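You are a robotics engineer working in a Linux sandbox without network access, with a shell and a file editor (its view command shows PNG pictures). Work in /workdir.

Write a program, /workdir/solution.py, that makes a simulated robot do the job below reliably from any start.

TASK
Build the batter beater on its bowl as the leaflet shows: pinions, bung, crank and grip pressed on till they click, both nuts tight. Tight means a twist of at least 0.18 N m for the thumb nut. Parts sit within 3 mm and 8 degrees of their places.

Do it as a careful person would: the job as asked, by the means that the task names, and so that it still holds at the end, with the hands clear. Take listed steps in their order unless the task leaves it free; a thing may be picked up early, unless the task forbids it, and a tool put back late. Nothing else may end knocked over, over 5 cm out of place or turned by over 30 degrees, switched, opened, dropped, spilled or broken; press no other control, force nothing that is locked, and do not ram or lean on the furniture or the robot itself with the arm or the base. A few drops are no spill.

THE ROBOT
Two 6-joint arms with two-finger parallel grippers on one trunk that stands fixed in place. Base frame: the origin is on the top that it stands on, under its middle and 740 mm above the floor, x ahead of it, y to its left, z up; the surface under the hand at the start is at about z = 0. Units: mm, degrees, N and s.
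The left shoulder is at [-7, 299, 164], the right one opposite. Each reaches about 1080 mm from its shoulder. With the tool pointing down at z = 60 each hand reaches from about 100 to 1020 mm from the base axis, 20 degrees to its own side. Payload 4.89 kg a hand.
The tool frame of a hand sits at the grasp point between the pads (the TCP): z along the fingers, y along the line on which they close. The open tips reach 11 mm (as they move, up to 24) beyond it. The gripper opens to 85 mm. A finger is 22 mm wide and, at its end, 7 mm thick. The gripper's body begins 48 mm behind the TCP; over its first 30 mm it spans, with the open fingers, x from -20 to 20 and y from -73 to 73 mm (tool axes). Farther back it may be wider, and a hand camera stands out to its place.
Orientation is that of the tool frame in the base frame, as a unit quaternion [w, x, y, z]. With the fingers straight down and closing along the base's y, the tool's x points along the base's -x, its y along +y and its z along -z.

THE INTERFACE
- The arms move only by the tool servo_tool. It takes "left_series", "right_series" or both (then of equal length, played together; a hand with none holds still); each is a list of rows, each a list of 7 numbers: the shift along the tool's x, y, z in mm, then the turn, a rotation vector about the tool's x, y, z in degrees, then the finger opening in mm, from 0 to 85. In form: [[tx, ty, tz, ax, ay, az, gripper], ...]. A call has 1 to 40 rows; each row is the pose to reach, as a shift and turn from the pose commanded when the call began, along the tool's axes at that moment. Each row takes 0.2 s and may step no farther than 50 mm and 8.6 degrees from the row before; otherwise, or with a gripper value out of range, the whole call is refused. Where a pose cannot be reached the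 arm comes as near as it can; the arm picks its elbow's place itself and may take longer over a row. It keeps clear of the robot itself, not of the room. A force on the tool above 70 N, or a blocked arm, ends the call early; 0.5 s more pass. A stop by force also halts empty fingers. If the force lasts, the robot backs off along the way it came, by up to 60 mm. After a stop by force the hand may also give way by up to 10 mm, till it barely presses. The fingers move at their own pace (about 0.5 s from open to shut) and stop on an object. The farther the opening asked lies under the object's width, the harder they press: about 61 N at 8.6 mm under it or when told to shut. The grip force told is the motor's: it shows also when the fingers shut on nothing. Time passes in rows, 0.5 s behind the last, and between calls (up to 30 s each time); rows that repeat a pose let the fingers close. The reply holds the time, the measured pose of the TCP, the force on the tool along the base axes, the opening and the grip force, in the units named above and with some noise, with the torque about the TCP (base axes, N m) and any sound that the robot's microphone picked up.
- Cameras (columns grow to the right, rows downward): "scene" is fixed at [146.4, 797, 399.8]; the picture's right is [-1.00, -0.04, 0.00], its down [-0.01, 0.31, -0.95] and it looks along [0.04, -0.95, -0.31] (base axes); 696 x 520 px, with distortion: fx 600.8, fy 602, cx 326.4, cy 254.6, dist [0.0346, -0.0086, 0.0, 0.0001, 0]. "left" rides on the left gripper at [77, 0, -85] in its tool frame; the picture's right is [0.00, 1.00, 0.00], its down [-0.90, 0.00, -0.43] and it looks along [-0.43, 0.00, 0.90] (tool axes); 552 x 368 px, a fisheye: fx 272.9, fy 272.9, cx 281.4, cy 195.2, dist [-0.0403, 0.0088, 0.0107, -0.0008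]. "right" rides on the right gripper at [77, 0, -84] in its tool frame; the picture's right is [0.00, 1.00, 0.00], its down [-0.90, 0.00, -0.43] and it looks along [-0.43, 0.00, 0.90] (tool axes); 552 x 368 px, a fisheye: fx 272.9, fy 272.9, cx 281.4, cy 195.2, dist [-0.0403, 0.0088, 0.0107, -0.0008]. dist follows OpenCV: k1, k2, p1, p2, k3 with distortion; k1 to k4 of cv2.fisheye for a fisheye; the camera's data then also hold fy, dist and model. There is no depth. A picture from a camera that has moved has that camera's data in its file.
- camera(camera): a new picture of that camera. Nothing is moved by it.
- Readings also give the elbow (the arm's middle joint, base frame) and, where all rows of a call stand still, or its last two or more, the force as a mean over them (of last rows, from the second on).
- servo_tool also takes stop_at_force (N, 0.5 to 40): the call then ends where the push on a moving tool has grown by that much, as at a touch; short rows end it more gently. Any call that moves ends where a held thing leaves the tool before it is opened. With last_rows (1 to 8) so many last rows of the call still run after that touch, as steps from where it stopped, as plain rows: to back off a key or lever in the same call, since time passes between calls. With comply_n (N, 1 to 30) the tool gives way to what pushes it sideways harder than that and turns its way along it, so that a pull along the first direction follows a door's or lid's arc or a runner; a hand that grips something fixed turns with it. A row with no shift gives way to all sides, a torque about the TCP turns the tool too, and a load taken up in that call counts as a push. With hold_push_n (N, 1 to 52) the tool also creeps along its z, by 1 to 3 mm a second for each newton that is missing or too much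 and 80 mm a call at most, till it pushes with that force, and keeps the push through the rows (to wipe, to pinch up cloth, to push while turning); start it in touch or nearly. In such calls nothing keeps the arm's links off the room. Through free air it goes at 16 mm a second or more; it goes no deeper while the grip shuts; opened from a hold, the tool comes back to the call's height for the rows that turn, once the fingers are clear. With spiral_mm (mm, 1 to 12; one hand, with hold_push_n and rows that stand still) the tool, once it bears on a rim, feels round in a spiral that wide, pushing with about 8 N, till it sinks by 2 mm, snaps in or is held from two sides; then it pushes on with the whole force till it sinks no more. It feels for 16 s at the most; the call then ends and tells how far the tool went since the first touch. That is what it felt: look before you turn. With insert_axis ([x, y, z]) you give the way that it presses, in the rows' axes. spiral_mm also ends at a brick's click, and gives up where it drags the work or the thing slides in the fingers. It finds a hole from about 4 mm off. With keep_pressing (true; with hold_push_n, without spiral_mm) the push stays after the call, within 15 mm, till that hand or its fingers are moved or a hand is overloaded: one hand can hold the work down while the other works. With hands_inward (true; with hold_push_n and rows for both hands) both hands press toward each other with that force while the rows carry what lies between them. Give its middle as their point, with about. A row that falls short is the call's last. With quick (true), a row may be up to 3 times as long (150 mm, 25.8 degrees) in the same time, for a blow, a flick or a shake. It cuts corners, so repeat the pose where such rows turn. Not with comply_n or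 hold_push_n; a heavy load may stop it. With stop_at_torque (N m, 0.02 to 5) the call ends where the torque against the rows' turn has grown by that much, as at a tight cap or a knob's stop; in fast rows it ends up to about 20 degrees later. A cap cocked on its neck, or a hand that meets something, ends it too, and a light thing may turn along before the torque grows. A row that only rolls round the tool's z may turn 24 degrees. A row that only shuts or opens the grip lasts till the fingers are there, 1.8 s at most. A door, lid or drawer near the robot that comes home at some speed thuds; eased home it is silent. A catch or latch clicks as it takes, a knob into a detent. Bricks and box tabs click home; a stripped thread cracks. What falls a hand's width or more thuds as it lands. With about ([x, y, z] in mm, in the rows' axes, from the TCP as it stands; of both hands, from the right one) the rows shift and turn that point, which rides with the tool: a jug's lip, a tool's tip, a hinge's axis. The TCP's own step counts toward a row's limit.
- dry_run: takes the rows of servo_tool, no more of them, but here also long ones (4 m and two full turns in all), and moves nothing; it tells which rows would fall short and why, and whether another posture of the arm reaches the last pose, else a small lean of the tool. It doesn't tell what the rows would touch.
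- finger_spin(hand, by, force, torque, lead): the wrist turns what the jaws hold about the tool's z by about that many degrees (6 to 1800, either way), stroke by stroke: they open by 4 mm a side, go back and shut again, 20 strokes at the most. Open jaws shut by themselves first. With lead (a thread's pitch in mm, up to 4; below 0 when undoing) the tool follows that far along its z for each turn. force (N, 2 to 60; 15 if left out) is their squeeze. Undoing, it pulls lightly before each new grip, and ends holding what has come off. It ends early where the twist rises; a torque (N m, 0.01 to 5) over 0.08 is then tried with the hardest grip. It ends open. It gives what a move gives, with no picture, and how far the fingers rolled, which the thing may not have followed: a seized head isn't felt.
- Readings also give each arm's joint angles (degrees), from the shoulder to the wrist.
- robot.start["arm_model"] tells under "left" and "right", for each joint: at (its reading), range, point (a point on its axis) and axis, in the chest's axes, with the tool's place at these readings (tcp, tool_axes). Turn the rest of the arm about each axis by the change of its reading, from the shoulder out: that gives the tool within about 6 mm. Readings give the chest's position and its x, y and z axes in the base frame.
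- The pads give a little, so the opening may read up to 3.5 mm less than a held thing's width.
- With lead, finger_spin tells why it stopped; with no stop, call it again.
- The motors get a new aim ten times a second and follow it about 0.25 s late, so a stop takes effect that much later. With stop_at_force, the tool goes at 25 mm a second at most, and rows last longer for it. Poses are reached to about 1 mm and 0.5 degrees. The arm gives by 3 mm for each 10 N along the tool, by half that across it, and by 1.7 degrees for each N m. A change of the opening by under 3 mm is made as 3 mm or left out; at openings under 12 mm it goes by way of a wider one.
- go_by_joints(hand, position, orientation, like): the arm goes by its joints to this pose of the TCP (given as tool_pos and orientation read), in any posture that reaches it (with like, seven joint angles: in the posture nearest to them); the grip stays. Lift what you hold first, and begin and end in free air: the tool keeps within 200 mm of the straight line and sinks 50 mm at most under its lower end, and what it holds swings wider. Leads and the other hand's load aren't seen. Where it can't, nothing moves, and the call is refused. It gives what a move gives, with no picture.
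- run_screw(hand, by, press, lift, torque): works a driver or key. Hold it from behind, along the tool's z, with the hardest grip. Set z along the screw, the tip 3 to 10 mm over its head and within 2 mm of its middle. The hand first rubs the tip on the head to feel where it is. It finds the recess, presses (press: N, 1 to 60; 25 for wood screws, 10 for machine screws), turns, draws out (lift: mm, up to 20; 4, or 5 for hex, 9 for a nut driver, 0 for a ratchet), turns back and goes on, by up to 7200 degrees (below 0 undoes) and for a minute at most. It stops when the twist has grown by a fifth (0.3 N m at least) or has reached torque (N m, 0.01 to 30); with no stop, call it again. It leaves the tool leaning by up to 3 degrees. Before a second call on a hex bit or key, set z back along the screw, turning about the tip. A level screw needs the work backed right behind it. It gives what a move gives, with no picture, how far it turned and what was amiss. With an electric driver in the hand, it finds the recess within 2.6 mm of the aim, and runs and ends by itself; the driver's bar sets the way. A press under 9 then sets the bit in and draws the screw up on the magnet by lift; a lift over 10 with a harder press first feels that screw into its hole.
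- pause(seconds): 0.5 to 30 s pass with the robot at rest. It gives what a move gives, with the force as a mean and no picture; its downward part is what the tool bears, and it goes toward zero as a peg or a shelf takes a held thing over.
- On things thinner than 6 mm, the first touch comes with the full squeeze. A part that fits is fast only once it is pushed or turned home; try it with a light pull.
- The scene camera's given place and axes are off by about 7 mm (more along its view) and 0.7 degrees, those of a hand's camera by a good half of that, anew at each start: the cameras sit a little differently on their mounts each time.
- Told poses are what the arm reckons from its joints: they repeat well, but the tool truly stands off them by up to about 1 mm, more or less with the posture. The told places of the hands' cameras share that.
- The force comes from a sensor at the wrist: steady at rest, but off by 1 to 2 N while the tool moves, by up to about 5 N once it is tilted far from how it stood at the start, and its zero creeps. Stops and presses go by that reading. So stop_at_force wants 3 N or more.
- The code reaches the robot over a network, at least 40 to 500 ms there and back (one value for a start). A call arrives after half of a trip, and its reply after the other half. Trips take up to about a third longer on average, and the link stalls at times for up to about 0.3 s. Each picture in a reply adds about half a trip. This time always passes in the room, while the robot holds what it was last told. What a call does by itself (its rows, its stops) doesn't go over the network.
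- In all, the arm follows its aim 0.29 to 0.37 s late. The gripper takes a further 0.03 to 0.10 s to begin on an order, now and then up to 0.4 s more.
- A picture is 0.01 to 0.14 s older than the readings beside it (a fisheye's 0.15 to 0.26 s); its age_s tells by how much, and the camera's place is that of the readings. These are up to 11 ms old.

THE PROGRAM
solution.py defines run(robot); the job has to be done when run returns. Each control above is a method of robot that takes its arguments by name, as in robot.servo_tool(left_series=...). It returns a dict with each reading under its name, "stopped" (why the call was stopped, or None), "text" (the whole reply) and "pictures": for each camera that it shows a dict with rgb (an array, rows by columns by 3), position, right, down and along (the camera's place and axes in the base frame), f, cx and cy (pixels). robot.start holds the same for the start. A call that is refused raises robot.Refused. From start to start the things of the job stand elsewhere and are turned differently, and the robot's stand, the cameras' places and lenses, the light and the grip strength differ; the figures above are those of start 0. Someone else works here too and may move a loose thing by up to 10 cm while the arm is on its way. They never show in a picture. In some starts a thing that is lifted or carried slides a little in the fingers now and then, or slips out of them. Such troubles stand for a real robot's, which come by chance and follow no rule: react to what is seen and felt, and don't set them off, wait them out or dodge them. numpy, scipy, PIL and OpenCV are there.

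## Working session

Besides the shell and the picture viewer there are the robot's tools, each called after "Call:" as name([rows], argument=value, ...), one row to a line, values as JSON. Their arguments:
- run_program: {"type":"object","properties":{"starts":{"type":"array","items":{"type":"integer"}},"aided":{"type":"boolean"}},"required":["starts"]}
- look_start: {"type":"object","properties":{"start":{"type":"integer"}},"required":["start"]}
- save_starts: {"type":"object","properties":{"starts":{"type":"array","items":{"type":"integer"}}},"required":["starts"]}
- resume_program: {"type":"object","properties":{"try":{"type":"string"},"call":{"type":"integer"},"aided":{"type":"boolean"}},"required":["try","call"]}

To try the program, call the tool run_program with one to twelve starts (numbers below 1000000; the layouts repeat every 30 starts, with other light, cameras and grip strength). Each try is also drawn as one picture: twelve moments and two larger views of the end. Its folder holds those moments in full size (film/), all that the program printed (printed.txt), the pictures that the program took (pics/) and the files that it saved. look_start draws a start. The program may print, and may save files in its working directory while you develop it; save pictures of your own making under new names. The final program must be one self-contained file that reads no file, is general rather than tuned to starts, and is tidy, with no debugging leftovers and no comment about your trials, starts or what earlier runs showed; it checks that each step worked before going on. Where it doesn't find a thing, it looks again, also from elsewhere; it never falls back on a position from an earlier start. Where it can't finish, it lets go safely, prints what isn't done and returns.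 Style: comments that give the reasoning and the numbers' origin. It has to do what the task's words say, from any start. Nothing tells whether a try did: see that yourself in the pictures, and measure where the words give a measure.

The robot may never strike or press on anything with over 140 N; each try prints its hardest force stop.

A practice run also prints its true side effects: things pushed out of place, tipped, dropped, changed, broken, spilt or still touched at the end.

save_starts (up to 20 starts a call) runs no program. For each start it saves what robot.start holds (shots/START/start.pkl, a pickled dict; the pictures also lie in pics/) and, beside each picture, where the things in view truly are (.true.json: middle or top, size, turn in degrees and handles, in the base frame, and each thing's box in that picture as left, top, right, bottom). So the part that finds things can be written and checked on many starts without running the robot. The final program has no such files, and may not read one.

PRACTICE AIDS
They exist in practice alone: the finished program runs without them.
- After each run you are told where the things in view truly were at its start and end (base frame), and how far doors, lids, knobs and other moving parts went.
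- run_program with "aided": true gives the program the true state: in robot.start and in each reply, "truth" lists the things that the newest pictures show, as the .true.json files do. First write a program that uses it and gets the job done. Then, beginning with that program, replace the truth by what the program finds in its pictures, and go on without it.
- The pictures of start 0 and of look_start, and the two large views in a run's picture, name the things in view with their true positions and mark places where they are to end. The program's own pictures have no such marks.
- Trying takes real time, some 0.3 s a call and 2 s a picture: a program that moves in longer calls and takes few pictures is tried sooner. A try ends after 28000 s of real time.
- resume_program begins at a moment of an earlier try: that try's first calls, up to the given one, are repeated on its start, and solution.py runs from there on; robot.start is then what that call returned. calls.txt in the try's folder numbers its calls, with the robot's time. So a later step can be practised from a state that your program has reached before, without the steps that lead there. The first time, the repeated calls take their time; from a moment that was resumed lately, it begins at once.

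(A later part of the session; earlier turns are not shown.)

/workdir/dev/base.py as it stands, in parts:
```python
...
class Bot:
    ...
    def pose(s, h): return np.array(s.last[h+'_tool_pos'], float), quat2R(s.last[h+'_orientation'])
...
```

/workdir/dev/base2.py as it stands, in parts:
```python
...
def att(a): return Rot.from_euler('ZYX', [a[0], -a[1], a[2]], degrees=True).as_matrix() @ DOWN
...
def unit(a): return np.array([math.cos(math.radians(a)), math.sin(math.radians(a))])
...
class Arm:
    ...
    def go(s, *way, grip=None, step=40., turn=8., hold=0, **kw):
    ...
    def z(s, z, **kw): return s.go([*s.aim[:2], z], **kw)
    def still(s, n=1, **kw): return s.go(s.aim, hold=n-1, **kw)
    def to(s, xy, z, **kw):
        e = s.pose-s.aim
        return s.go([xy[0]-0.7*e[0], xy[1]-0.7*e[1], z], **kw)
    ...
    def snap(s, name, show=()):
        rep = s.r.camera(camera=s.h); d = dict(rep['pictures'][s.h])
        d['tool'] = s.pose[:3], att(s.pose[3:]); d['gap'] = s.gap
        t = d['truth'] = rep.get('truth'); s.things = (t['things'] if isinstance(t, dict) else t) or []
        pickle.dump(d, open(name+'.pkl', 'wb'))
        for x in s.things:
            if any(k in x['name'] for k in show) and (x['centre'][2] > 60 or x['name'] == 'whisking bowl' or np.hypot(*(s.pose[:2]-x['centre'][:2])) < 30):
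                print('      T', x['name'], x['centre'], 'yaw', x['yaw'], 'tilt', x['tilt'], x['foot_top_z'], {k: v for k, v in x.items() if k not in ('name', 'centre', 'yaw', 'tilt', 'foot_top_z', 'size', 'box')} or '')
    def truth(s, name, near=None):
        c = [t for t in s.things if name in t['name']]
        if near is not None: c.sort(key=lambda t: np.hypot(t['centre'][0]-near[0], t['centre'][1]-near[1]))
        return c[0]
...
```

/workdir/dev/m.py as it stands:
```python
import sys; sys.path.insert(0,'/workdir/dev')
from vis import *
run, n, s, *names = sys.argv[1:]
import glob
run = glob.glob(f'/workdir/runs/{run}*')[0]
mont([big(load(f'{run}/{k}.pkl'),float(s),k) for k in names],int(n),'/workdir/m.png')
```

View /workdir/m.png

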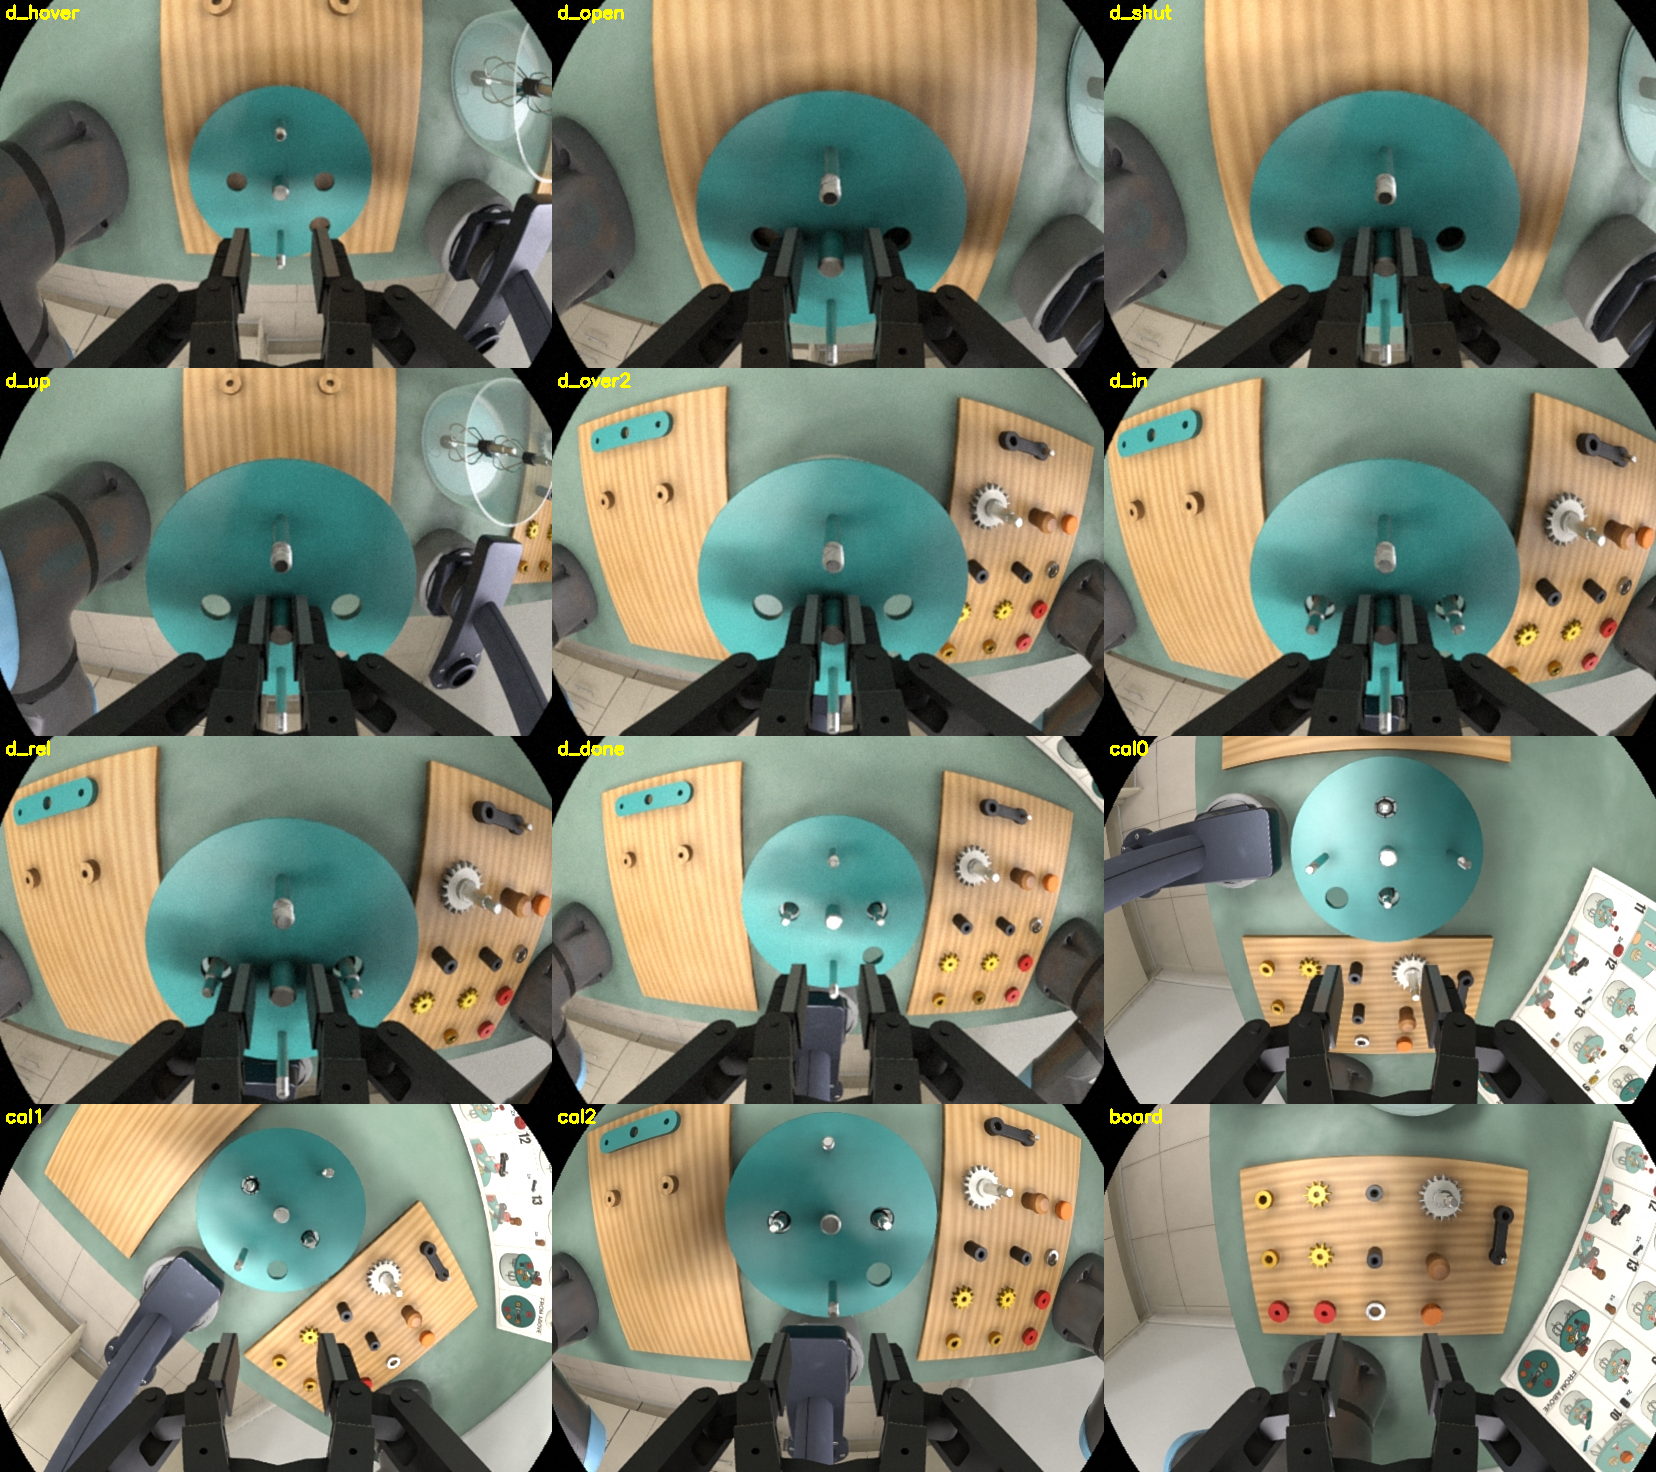

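```bash
cd /workdir && cat > dev/aid.py <<'E'
def rot2(a, v): c, s = unit(a); return np.array([c*v[0]-s*v[1], s*v[0]+c*v[1]])
def pick(a, tag, name, xy, tip, yaw=-90, pitch=0, width=20, bottom=10, grip=0, top=200, fix=None):
    """tip: fingertip height above the part's bottom. returns part bottom in tool frame"""
    R = att([yaw, pitch, 0]); off = -24*R[:, 2]; z = bottom+tip+off[2]; xy = np.array(xy, float)
    a.go([*a.aim[:2], max(top, a.aim[2])], [*xy, top, yaw, pitch, 0], [*(xy+off[:2]), z+75], grip=width+16); a.snap(tag+'_hover', [name])
    if fix is None: xy = np.array(a.truth(name, xy)['centre'][:2], float)
    a.to(xy+off[:2], z+30); a.to(xy+off[:2], z, step=15)
    a.still(grip=grip); a.snap(tag+'_shut', [name])
    held = R.T @ (np.r_[xy, bottom]-a.pose[:3]); held[1] = 0
    a.z(z+20, step=10); a.z(top); a.snap(tag+'_up', [name])
    return held
def deck(a):
    t = a.truth('gear deck'); return np.array(t['centre'][:2], float), t['yaw']+90
def place(a, tag, name, held, local, entry, seat, yaw, press=0, D=None, release=True, err=(0, 0), top=200, side=3):
    pitch = a.aim[4]; C, d = D
    def tcp(z): R = att([yaw+d, pitch, 0]); return np.r_[C+rot2(d, local)+err, z]-R @ held
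    p = tcp(entry+30); a.go([*p[:2], max(top, p[2]), yaw+d], p); a.snap(tag+'_over', [name, 'deck'])
    C, d = deck(a); p = tcp(entry+12); a.to(p[:2], p[2], step=10)
    p = tcp(entry+3); a.to(p[:2], p[2], step=5); a.snap(tag+'_near', [name, 'deck'])
    a.z(tcp(seat-3)[2], step=2, stop_at_force=4); print('   bottom at', (a.pose[:3]+att(a.pose[3:]) @ held).round(1), 'seat', seat)
    a.snap(tag+'_in', [name, 'deck'])
    for f in ([10, 20, 30, 45] if press else []):
        rep = a.still(6, hold_push_n=f); print('   bottom at', (a.pose[:3]+att(a.pose[3:]) @ held).round(1))
        if 'click' in rep['text']: print(rep['text'][rep['text'].find('chest axes'):]); break
    if press: a.snap(tag+'_pressed', [name, 'deck'])
    if release:
        a.still(grip=a.gap+2*side); a.snap(tag+'_rel', [name, 'deck']); a.z(a.aim[2]+70); a.snap(tag+'_done', [name, 'deck'])
    return deck(a)
E
cat > dev/a3.py <<'E'
def run(robot):
    l = Arm(robot, 'left', -90); D = np.array([156., -14]), 2
    h = pick(l, 'bush0', 'bush', (5, -230), 7.5); D = place(l, 'bush0', 'bush', h, (0, -34), 112.5, 87, -90, D=D)
    h = pick(l, 'bush1', 'bush', (5, -164), 8, pitch=-5); D = place(l, 'bush1', 'bush', h, (0, 34), 112.5, 87, -90, D=D)
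    h = pick(l, 'bung', 'bung', (185, -298), 9, width=24); D = place(l, 'bung', 'bung', h, (-40.3, -33.1), 93, 86, -90, press=1, D=D)
    h = pick(l, 'washer', 'washer', (121, -296), 2, width=22); D = place(l, 'washer', 'washer', h, (0, 0), 114, 93, -125, D=D)
    h = pick(l, 'gear', 'drive', (188, -168), 20, width=12, top=220); D = place(l, 'gear', 'drive', h, (0, 0), 114, 102, -90, D=D, top=220)
E
cat dev/base2.py dev/aid.py dev/a3.py > solution.py; tail -3 runs/011_start0/calls.txt
```

```text
99 137.4 s camera
100 139.8 s servo_tool
101 140.1 s camera
```

Call:
resume_program(try="runs/011_start0", call=101, aided=true)

```text
start 0: the program crashed; ended at 196 s after 42 calls; force stops 0; side effects: none; picture: runs/012_start0/film.png
truly, at the start (base frame, mm): whisking bowl middle [153.0, -13.0, 44.0], turned -88.0 degrees; wire whisk head middle [192.0, 245.0, 64.0], turned -90.0 degrees; wire whisk head middle [192.0, 155.0, 64.0], turned -90.0 degrees; gear deck middle [52.0, 200.0, 39.0], turned -90.0 degrees; bridge post middle [121.0, -164.0, 24.0], turned -90.0 degrees; bridge post middle [121.0, -230.0, 24.0], turned -90.0 degrees; gear washer middle [121.0, -296.0, 15.0], turned -90.0 degrees; drive gear middle [188.0, -168.0, 38.0], turned -90.0 degrees; gear bridge middle [262.0, 200.0, 15.0], turned 0.0 degrees; small pinion middle [63.0, -164.0, 15.0], turned -90.0 degrees; thumb nut middle [5.0, -296.0, 17.0], turned -90.0 degrees; small pinion middle [63.0, -230.0, 15.0], turned -90.0 degrees; thumb nut middle [63.0, -296.0, 17.0], turned -90.0 degrees; beater crank middle [258.0, -204.0, 22.0], turned -90.0 degrees; crank grip middle [185.0, -238.0, 27.0], turned -90.0 degrees; filler bung middle [185.0, -298.0, 19.0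], turned -90.0 degrees
truly, at the end (base frame, mm): whisking bowl middle [155.0, -13.0, 44.0], turned -88.0 degrees; wire whisk head middle [155.0, 21.0, 59.0], turned -87.0 degrees; wire whisk head middle [157.0, -47.0, 59.0], turned -89.0 degrees; gear deck middle [156.0, -13.0, 109.0], turned -88.0 degrees; beater bush middle [155.0, 21.0, 95.0], turned -88.0 degrees; bridge post middle [121.0, -164.0, 24.0], turned -90.0 degrees; beater bush middle [157.0, -47.0, 95.0], turned -88.0 degrees; bridge post middle [121.0, -230.0, 24.0], turned -90.0 degrees; gear washer middle [121.0, -296.0, 15.0], turned -90.0 degrees; drive gear middle [188.0, -168.0, 38.0], turned -90.0 degrees; gear bridge middle [262.0, 200.0, 15.0], turned 0.0 degrees; small pinion middle [63.0, -164.0, 15.0], turned -90.0 degrees; thumb nut middle [5.0, -296.0, 17.0], turned -90.0 degrees; small pinion middle [63.0, -230.0, 15.0], turned -90.0 degrees; thumb nut middle [63.0, -296.0, 17.0], turned -90.0 degrees; beater crank middle [258.0, -204.0, 22.0], turned -90.0 degrees
154.0, 18.6, 147.3, -88.0, -5.0, 0.0] err [0.6, -0.4, -0.4, -0.2, -0.0, -0.1] F [-0.1, -0.4, 0.4] M [0.04, -0.05, 0.0] gap 18.9 60.6  
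      T gear deck [156.0, -14.0, 109.0] yaw -88.0 tilt 0 [80.0, 138.0] 
      T beater bush [154.0, 20.0, 122.0] yaw -88.0 tilt 0 [115.0, 129.0] 
      T beater bush [157.0, -48.0, 95.0] yaw -88.0 tilt 0 [88.0, 102.0] 
187.7 l go [154.0, 18.6, 119.7, -88.0, -5.0, 0.0] err [1.1, 0.5, 0.0, -0.2, -0.0, -0.1] F [-0.5, -0.4, 0.6] M [0.03, -0.08, -0.01] gap 18.9 61.1 {'stopped in row 16 (left hand)': "the force on the tool changed by as much as was asked; the commanded pose now lies on the row's line, as far along as the tool got"} 
   bottom at [155.   20.7  87.9] seat 87
      T gear deck [156.0, -13.0, 109.0] yaw -88.0 tilt 0 [80.0, 138.0] 
      T beater bush [155.0, 21.0, 95.0] yaw -88.0 tilt 0 [88.0, 102.0] 
      T beater bush [157.0, -47.0, 95.0] yaw -88.0 tilt 0 [88.0, 102.0] 
189.6 l go [154.0, 18.6, 119.7, -88.0, -5.0, 0.0] err [1.1, 0.5, -0.1, -0.2, -0.0, -0.1] F [-0.4, -0.4, 0.4] M [0.03, -0.07, -0.02] gap 24.8 0.0  
      T gear deck [156.0, -13.0, 109.0] yaw -88.0 tilt 0 [80.0, 138.0] 
      T beater bush [155.0, 21.0, 95.0] yaw -88.0 tilt 0 [88.0, 102.0] 
      T beater bush [157.0, -47.0, 95.0] yaw -88.0 tilt 0 [88.0, 102.0] 
191.4 l go [154.0, 18.6, 189.7, -88.0, -5.0, 0.0] err [1.0, -0.1, 0.3, -0.1, 0.1, -0.1] F [-0.6, -0.4, -0.3] M [0.04, -0.11, -0.04] gap 24.8 0.1  
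      T gear deck [156.0, -13.0, 109.0] yaw -88.0 tilt 0 [80.0, 138.0] 
      T beater bush [155.0, 21.0, 95.0] yaw -88.0 tilt 0 [88.0, 102.0] 
      T beater bush [157.0, -47.0, 95.0] yaw -88.0 tilt 0 [88.0, 102.0] 
195.2 l go [185.0, -298.0, 118.0, -90.0, 0.0, 0.0] err [0.0, 0.4, -0.7, -0.1, -0.2, -0.2] F [-0.1, -0.7, 0.1] M [0.11, -0.02, -0.01] gap 40.0 0.2  
Traceback (most recent call last):
  File "solution.py", line 108, in run
    h = pick(l, 'bung', 'bung', (185, -298), 9, width=24); D = place(l, 'bung', 'bung', h, (-40.3, -33.1), 93, 86, -90, press=1, D=D)
  File "solution.py", line 81, in pick
    if fix is None: xy = np.array(a.truth(name, xy)['centre'][:2], float)
                                  ~~~~~~~^^^^^^^^^^
  File "solution.py", line 69, in truth
    return c[0]
           ~^^^
IndexError: list index out of range
```

```bash
cd /workdir && cut -c1-170 runs/012_start0/printed.txt | head -40; tail -3 runs/012_start0/calls.txt; python3 dev/m.py 012 3 1 bush0_hover bush0_shut bush0_up bush0_over bush0_near bush0_in bush1_over bush1_done bung_hover
sed -i "s/    if fix is None: xy = np.array(a.truth(name, xy)\['centre'\]\[:2\], float)/    pass/" dev/aid.py
```

```text
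142.9 l go [5.0, -230.0, 116.5, -90.0, 0.0, 0.0] err [0.4, 0.5, -0.7, 0.1, -0.3, -0.3] F [-0.4, -0.4, 0.3] M [0.05, -0.05, -0.01] gap 36.4 0.0  
      T beater bush [5.0, -230.0, 17.0] yaw -90.0 tilt 0 [10.0, 24.0] 
144.8 l go [4.7, -230.4, 71.5, -90.0, 0.0, 0.0] err [-0.1, 0.4, -0.1, 0.1, -0.3, -0.3] F [0.0, -0.3, 0.4] M [0.03, 0.01, 0.01] gap 36.4 0.1  
146.3 l go [5.1, -230.3, 41.5, -90.0, 0.0, 0.0] err [0.4, 1.0, -0.3, 0.1, -0.3, -0.3] F [-0.4, -0.2, 0.0] M [0.03, -0.05, -0.01] gap 36.4 0.0  
147.7 l go [5.1, -230.3, 41.5, -90.0, 0.0, 0.0] err [0.2, 1.0, -0.2, 0.1, -0.2, -0.3] F [-0.4, -0.3, 0.3] M [0.05, -0.05, -0.01] gap 18.9 60.8  
      T beater bush [6.0, -230.0, 17.0] yaw -90.0 tilt 0 [10.0, 24.0] 
149.5 l go [5.1, -230.3, 61.5, -90.0, 0.0, 0.0] err [0.5, 0.8, -0.2, 0.1, -0.3, -0.3] F [-0.6, -0.5, -0.1] M [0.03, -0.08, -0.02] gap 18.9 60.4  
151.3 l go [5.1, -230.3, 200.0, -90.0, 0.0, 0.0] err [0.2, 0.8, -0.1, 0.1, -0.3, -0.3] F [-0.3, -0.5, -0.5] M [0.07, -0.04, -0.01] gap 18.9 60.6  
      T beater bush [6.0, -230.0, 175.0] yaw -90.0 tilt 0 [168.0, 182.0] 
154.1 l go [157.2, -47.3, 173.8, -88.0, 0.0, 0.0] err [1.3, 0.5, -0.1, -0.1, -0.0, 0.0] F [-0.6, -0.3, 0.1] M [0.04, -0.11, 0.0] gap 18.9 60.5  
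      T gear deck [156.0, -14.0, 109.0] yaw -88.0 tilt 0 [80.0, 138.0] 
      T beater bush [158.0, -47.0, 149.0] yaw -88.0 tilt 0 [142.0, 156.0] 
156.0 l go [156.2, -47.6, 155.8, -88.0, 0.0, 0.0] err [0.9, 0.0, -0.2, -0.1, -0.0, -0.2] F [-0.5, -0.3, 0.1] M [0.04, -0.07, -0.01] gap 18.9 60.5  
157.4 l go [156.6, -47.3, 146.8, -88.0, 0.0, 0.0] err [0.6, 0.4, 0.1, -0.1, -0.0, -0.2] F [-0.4, -0.4, -0.1] M [0.05, -0.06, -0.01] gap 18.9 60.6  
      T gear deck [156.0, -14.0, 109.0] yaw -88.0 tilt 0 [80.0, 138.0] 
      T beater bush [157.0, -47.0, 122.0] yaw -88.0 tilt 0 [115.0, 129.0] 
161.9 l go [156.6, -47.3, 119.7, -88.0, 0.0, 0.0] err [0.7, 0.1, 0.0, -0.1, -0.0, -0.2] F [0.0, -0.6, 0.7] M [0.05, -0.03, -0.02] gap 18.9 60.9 {'stopped in row 16 (left 
   bottom at [157.2 -47.9  88.4] seat 87
      T gear deck [156.0, -14.0, 109.0] yaw -88.0 tilt 0 [80.0, 138.0] 
      T beater bush [157.0, -48.0, 95.0] yaw -88.0 tilt 0 [88.0, 102.0] 
163.7 l go [156.6, -47.3, 119.7, -88.0, 0.0, 0.0] err [0.7, 0.2, -0.1, -0.1, -0.0, -0.2] F [-0.1, -0.4, 0.4] M [0.05, -0.03, -0.02] gap 24.8 0.0  
      T gear deck [156.0, -14.0, 109.0] yaw -88.0 tilt 0 [80.0, 138.0] 
      T beater bush [157.0, -48.0, 95.0] yaw -88.0 tilt 0 [88.0, 102.0] 
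165.5 l go [156.6, -47.3, 189.7, -88.0, 0.0, 0.0] err [0.7, -0.1, -0.3, -0.1, -0.0, -0.2] F [-0.4, -0.4, -0.4] M [0.04, -0.04, 0.0] gap 24.8 0.2  
      T gear deck [156.0, -14.0, 109.0] yaw -88.0 tilt 0 [80.0, 138.0] 
      T beater bush [157.0, -48.0, 95.0] yaw -88.0 tilt 0 [88.0, 102.0] 
168.8 l go [5.0, -166.1, 116.9, -90.0, -5.0, 0.0] err [0.4, 0.3, -0.4, -0.1, -0.1, -0.1] F [-0.3, -0.5, 0.1] M [0.05, -0.06, -0.01] gap 36.0 0.1  
      T beater bush [5.0, -164.0, 17.0] yaw -90.0 tilt 0 [10.0, 24.0] 
      T beater bush [157.0, -48.0, 95.0] yaw -88.0 tilt 0 [88.0, 102.0] 
170.6 l go [4.7, -166.3, 71.9, -90.0, -5.0, 0.0] err [0.8, 0.4, 0.1, -0.1, -0.1, -0.1] F [-0.1, -0.4, 0.3] M [0.05, -0.03, -0.01] gap 36.0 0.0  
172.2 l go [4.5, -166.4, 41.9, -90.0, -5.0, 0.0] err [0.1, 0.8, -0.4, -0.1, -0.1, -0.1] F [-0.2, -0.6, 0.0] M [0.06, -0.04, -0.01] gap 36.0 0.0  
173.6 l go [4.5, -166.4, 41.9, -90.0, -5.0, 0.0] err [0.1, 0.8, -0.1, -0.1, -0.1, -0.1] F [-0.3, -0.5, 0.9] M [0.03, -0.06, -0.01] gap 18.9 60.7  
      T beater bush [5.0, -164.0, 17.0] yaw -90.0 tilt 0 [10.0, 24.0] 
      T beater bush [157.0, -48.0, 95.0] yaw -88.0 tilt 0 [88.0, 102.0] 
175.4 l go [4.5, -166.4, 61.9, -90.0, -5.0, 0.0] err [0.1, 0.4, -0.5, -0.1, -0.1, -0.1] F [-0.5, -0.5, -0.2] M [0.07, -0.1, -0.03] gap 18.9 60.2  
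177.1 l go [4.5, -166.4, 200.0, -90.0, -5.0, 0.0] err [0.1, 0.8, -0.2, -0.1, -0.1, -0.1] F [-0.4, -0.7, -0.4] M [0.09, -0.08, -0.02] gap 18.9 60.4  
      T beater bush [5.0, -164.0, 175.0] yaw -90.0 tilt 0 [168.0, 182.0] 
      T beater bush [157.0, -48.0, 95.0] yaw -88.0 tilt 0 [88.0, 102.0] 
180.0 l go [154.9, 18.4, 174.3, -88.0, -5.0, 0.0] err [0.6, -0.1, -0.3, -0.2, -0.1, -0.2] F [-0.4, -0.3, -0.1] M [0.04, -0.07, -0.03] gap 18.9 61.2  
      T gear deck [156.0, -14.0, 109.0] yaw -88.0 tilt 0 [80.0, 138.0] 
141 191.7 s camera
142 195.2 s servo_tool
143 195.5 s camera
```

View /workdir/m.png

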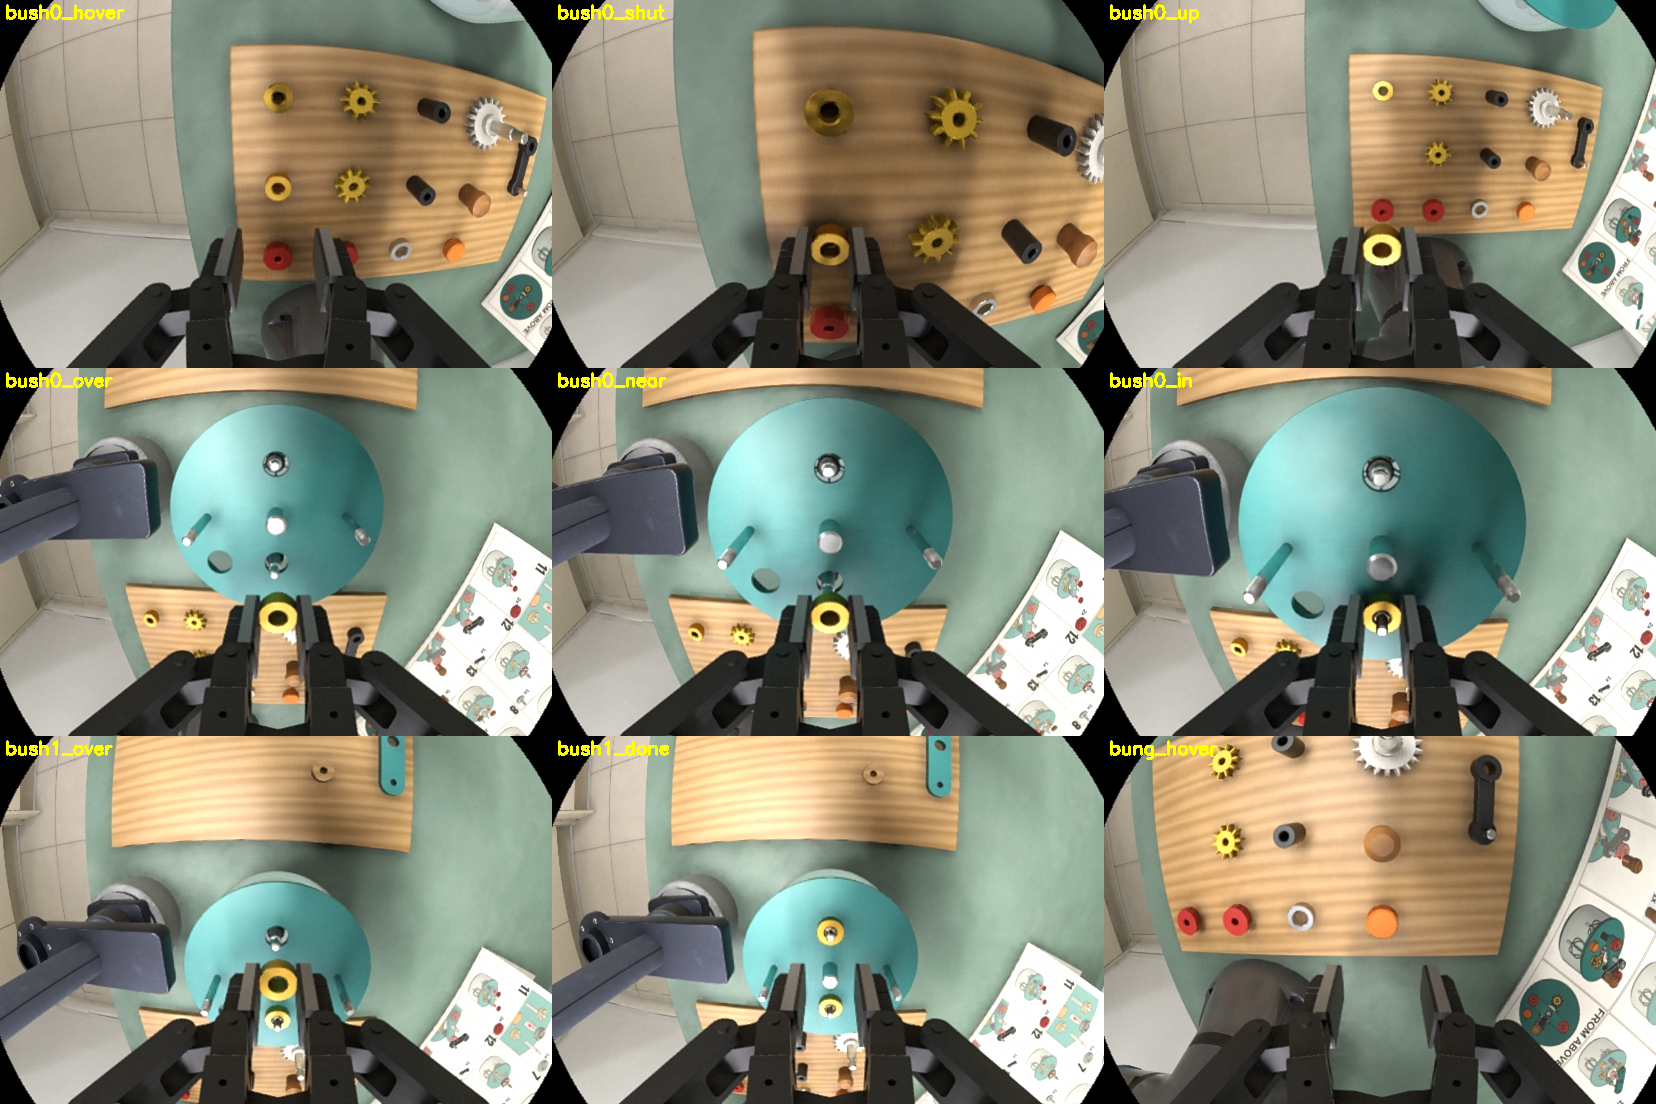

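```bash
cd /workdir && cat > dev/a3.py <<'E'
def run(robot):
    l = Arm(robot, 'left', -90); D = np.array([156., -13.5]), 2; l.aim[3:] = -90, 0, 0
    h = pick(l, 'bung', 'bung', (185, -298), 9, width=24); D = place(l, 'bung', 'bung', h, (-40.3, -33.1), 93.5, 86.5, -90, press=1, D=D)
    h = pick(l, 'washer', 'washer', (121, -296), 2, width=22); D = place(l, 'washer', 'washer', h, (0, 0), 114.5, 93.5, -125, D=D)
    h = pick(l, 'gear', 'drive', (188, -168), 20, width=12, top=220); D = place(l, 'gear', 'drive', h, (0, 0), 114.5, 102.5, -90, D=D, top=220)
    h = pick(l, 'pin0', 'pinion', (63, -230), 2, width=29, top=220); D = place(l, 'pin0', 'pinion', h, (0, -34), 112.5, 102, -90, press=1, D=D, top=220)
    h = pick(l, 'pin1', 'pinion', (63, -164), 2, width=29, top=220); D = place(l, 'pin1', 'pinion', h, (0, 34), 112.5, 102, -90, press=1, D=D, top=220)
E
cat dev/base2.py dev/aid.py dev/a3.py > solution.py
```

```text
(no output)
```

Call:
resume_program(try="runs/012_start0", call=143, aided=true)

```text
start 0: the program ran to its end; ended at 347 s after 115 calls; force stops 0; side effects: none; picture: runs/013_start0/film.png
truly, at the start (base frame, mm): whisking bowl middle [153.0, -13.0, 44.0], turned -88.0 degrees; wire whisk head middle [192.0, 245.0, 64.0], turned -90.0 degrees; wire whisk head middle [192.0, 155.0, 64.0], turned -90.0 degrees; gear deck middle [52.0, 200.0, 39.0], turned -90.0 degrees; bridge post middle [121.0, -164.0, 24.0], turned -90.0 degrees; bridge post middle [121.0, -230.0, 24.0], turned -90.0 degrees; gear washer middle [121.0, -296.0, 15.0], turned -90.0 degrees; drive gear middle [188.0, -168.0, 38.0], turned -90.0 degrees; gear bridge middle [262.0, 200.0, 15.0], turned 0.0 degrees; small pinion middle [63.0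, -164.0, 15.0], turned -90.0 degrees; thumb nut middle [5.0, -296.0, 17.0], turned -90.0 degrees; small pinion middle [63.0, -230.0, 15.0], turned -90.0 degrees; thumb nut middle [63.0, -296.0, 17.0], turned -90.0 degrees; beater crank middle [258.0, -204.0, 22.0], turned -90.0 degrees; crank grip middle [185.0, -238.0, 27.0], turned -90.0 degrees; filler bung middle [185.0, -298.0, 19.0], turned -90.0 degrees
truly, at the end (base frame, mm): whisking bowl middle [156.0, -15.0, 44.0], turned -88.0 degrees; wire whisk head middle [155.0, 19.0, 59.0], turned -87.0 degrees; wire whisk head middle [157.0, -49.0, 59.0], turned -88.0 degrees; gear deck middle [156.0, -16.0, 109.0], turned -88.0 degrees; beater bush middle [155.0, 19.0, 95.0], turned -89.0 degrees; bridge post middle [121.0, -166.0, 24.0], turned -90.0 degrees; bridge post middle [121.0, -232.0, 24.0], turned -90.0 degrees; gear washer middle [156.0, -16.0, 98.0], turned -124.0 degrees; drive gear middle [156.0, -16.0, 130.0], turned -89.0 degrees; gear bridge middle [262.0, 200.0, 15.0], turned 0.0 degrees; small pinion middle [155.0, 16.0, 117.0], turned -89.0 degrees; thumb nut middle [5.0, -299.0, 17.0], turned -90.0 degrees; small pinion middle [157.0, -50.0, 107.0], turned -88.0 degrees; thumb nut middle [63.0, -299.0, 17.0], turned -90.0 degrees; beater crank middle [258.0, -206.0, 22.0], turned -89.0 degrees; crank grip middle [185.0, -241.0, 27.0], turned -90.0 degrees

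      T small pinion [155.0, 14.0, 117.0] yaw -88.0 tilt 1 [112.0, 122.0] 
      T small pinion [157.0, -50.0, 107.0] yaw -88.0 tilt 1 [102.0, 112.0] 
333.0 l go [153.4, 17.2, 135.5, -88.0, 0.0, 0.0] err [1.3, -1.3, 0.0, -0.2, -0.1, -0.2] F [-0.3, -1.0, 2.8] M [0.08, -0.06, -0.02] gap 28.4 58.9 {'stopped in row 3 (left hand)': "the force on the tool changed by as much as was asked; the commanded pose now lies on the row's line, as far along as the tool got"} 
   bottom at [154.6  17.3 112.3] seat 102
      T gear deck [156.0, -16.0, 109.0] yaw -88.0 tilt 0 [80.0, 138.0] 
      T small pinion [155.0, 15.0, 117.0] yaw -88.0 tilt 3 [111.0, 123.0] 
      T small pinion [157.0, -50.0, 107.0] yaw -88.0 tilt 1 [102.0, 113.0] 
335.7 l press [154.6, 16.4, 135.4, -88.2, -0.0, -0.2] {'hold_push_n': 10} err [1.2, -0.8, -0.1, -0.2, -0.0, -0.2] F [-0.3, -1.3, 8.4] M [0.07, -0.05, -0.02] gap 28.4 59.1  
   bottom at [154.5  17.8 112.2]
337.9 l press [154.6, 16.0, 135.3, -88.3, 0.0, 0.2] {'hold_push_n': 20} err [1.2, -1.2, -0.1, -0.3, 0.0, 0.2] F [0.3, 0.4, 21.3] M [0.19, -0.08, 0.01] gap 28.4 58.6  
   bottom at [154.6  17.4 112.1]
340.0 l press [154.7, 15.9, 135.2, -88.3, 0.1, 0.1] {'hold_push_n': 30} err [1.3, -1.3, -0.1, -0.3, 0.1, 0.1] F [-0.8, 2.4, 29.4] M [0.23, -0.07, -0.01] gap 28.4 59.0  
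   bottom at [154.7  17.3 112. ]
342.2 l press [154.8, 15.1, 126.4, -88.3, 0.3, 0.2] {'hold_push_n': 45} err [1.4, -2.1, -8.8, -0.3, 0.3, 0.2] F [-2.3, 1.6, 34.8] M [0.11, -0.08, -0.02] gap 28.4 57.5  
   bottom at [154.8  16.4 103.2]
      T gear deck [156.0, -16.0, 109.0] yaw -88.0 tilt 0 [80.0, 138.0] 
      T small pinion [155.0, 15.0, 117.0] yaw -88.0 tilt 8 [110.0, 124.0] 
      T small pinion [157.0, -50.0, 107.0] yaw -88.0 tilt 1 [102.0, 112.0] 
344.8 l go [153.4, 17.2, 126.4, -88.0, 0.0, 0.0] err [1.5, -1.7, -0.7, -0.3, 0.3, 0.2] F [-0.3, -0.7, 0.7] M [0.1, -0.05, -0.01] gap 34.9 0.1  
      T gear deck [156.0, -16.0, 109.0] yaw -88.0 tilt 0 [80.0, 138.0] 
      T small pinion [155.0, 16.0, 117.0] yaw -89.0 tilt 2 [112.0, 123.0] 
      T small pinion [157.0, -50.0, 107.0] yaw -88.0 tilt 0 [102.0, 112.0] 
346.7 l go [153.4, 17.2, 196.4, -88.0, 0.0, 0.0] err [0.4, -0.7, -13.5, -0.3, -0.2, 0.2] F [-0.2, -0.9, 0.1] M [0.13, -0.01, -0.02] gap 34.9 0.1  
      T gear deck [156.0, -16.0, 109.0] yaw -88.0 tilt 0 [80.0, 138.0] 
      T small pinion [155.0, 16.0, 117.0] yaw -89.0 tilt 2 [112.0, 123.0] 
      T small pinion [157.0, -50.0, 107.0] yaw -88.0 tilt 0 [102.0, 112.0]
```

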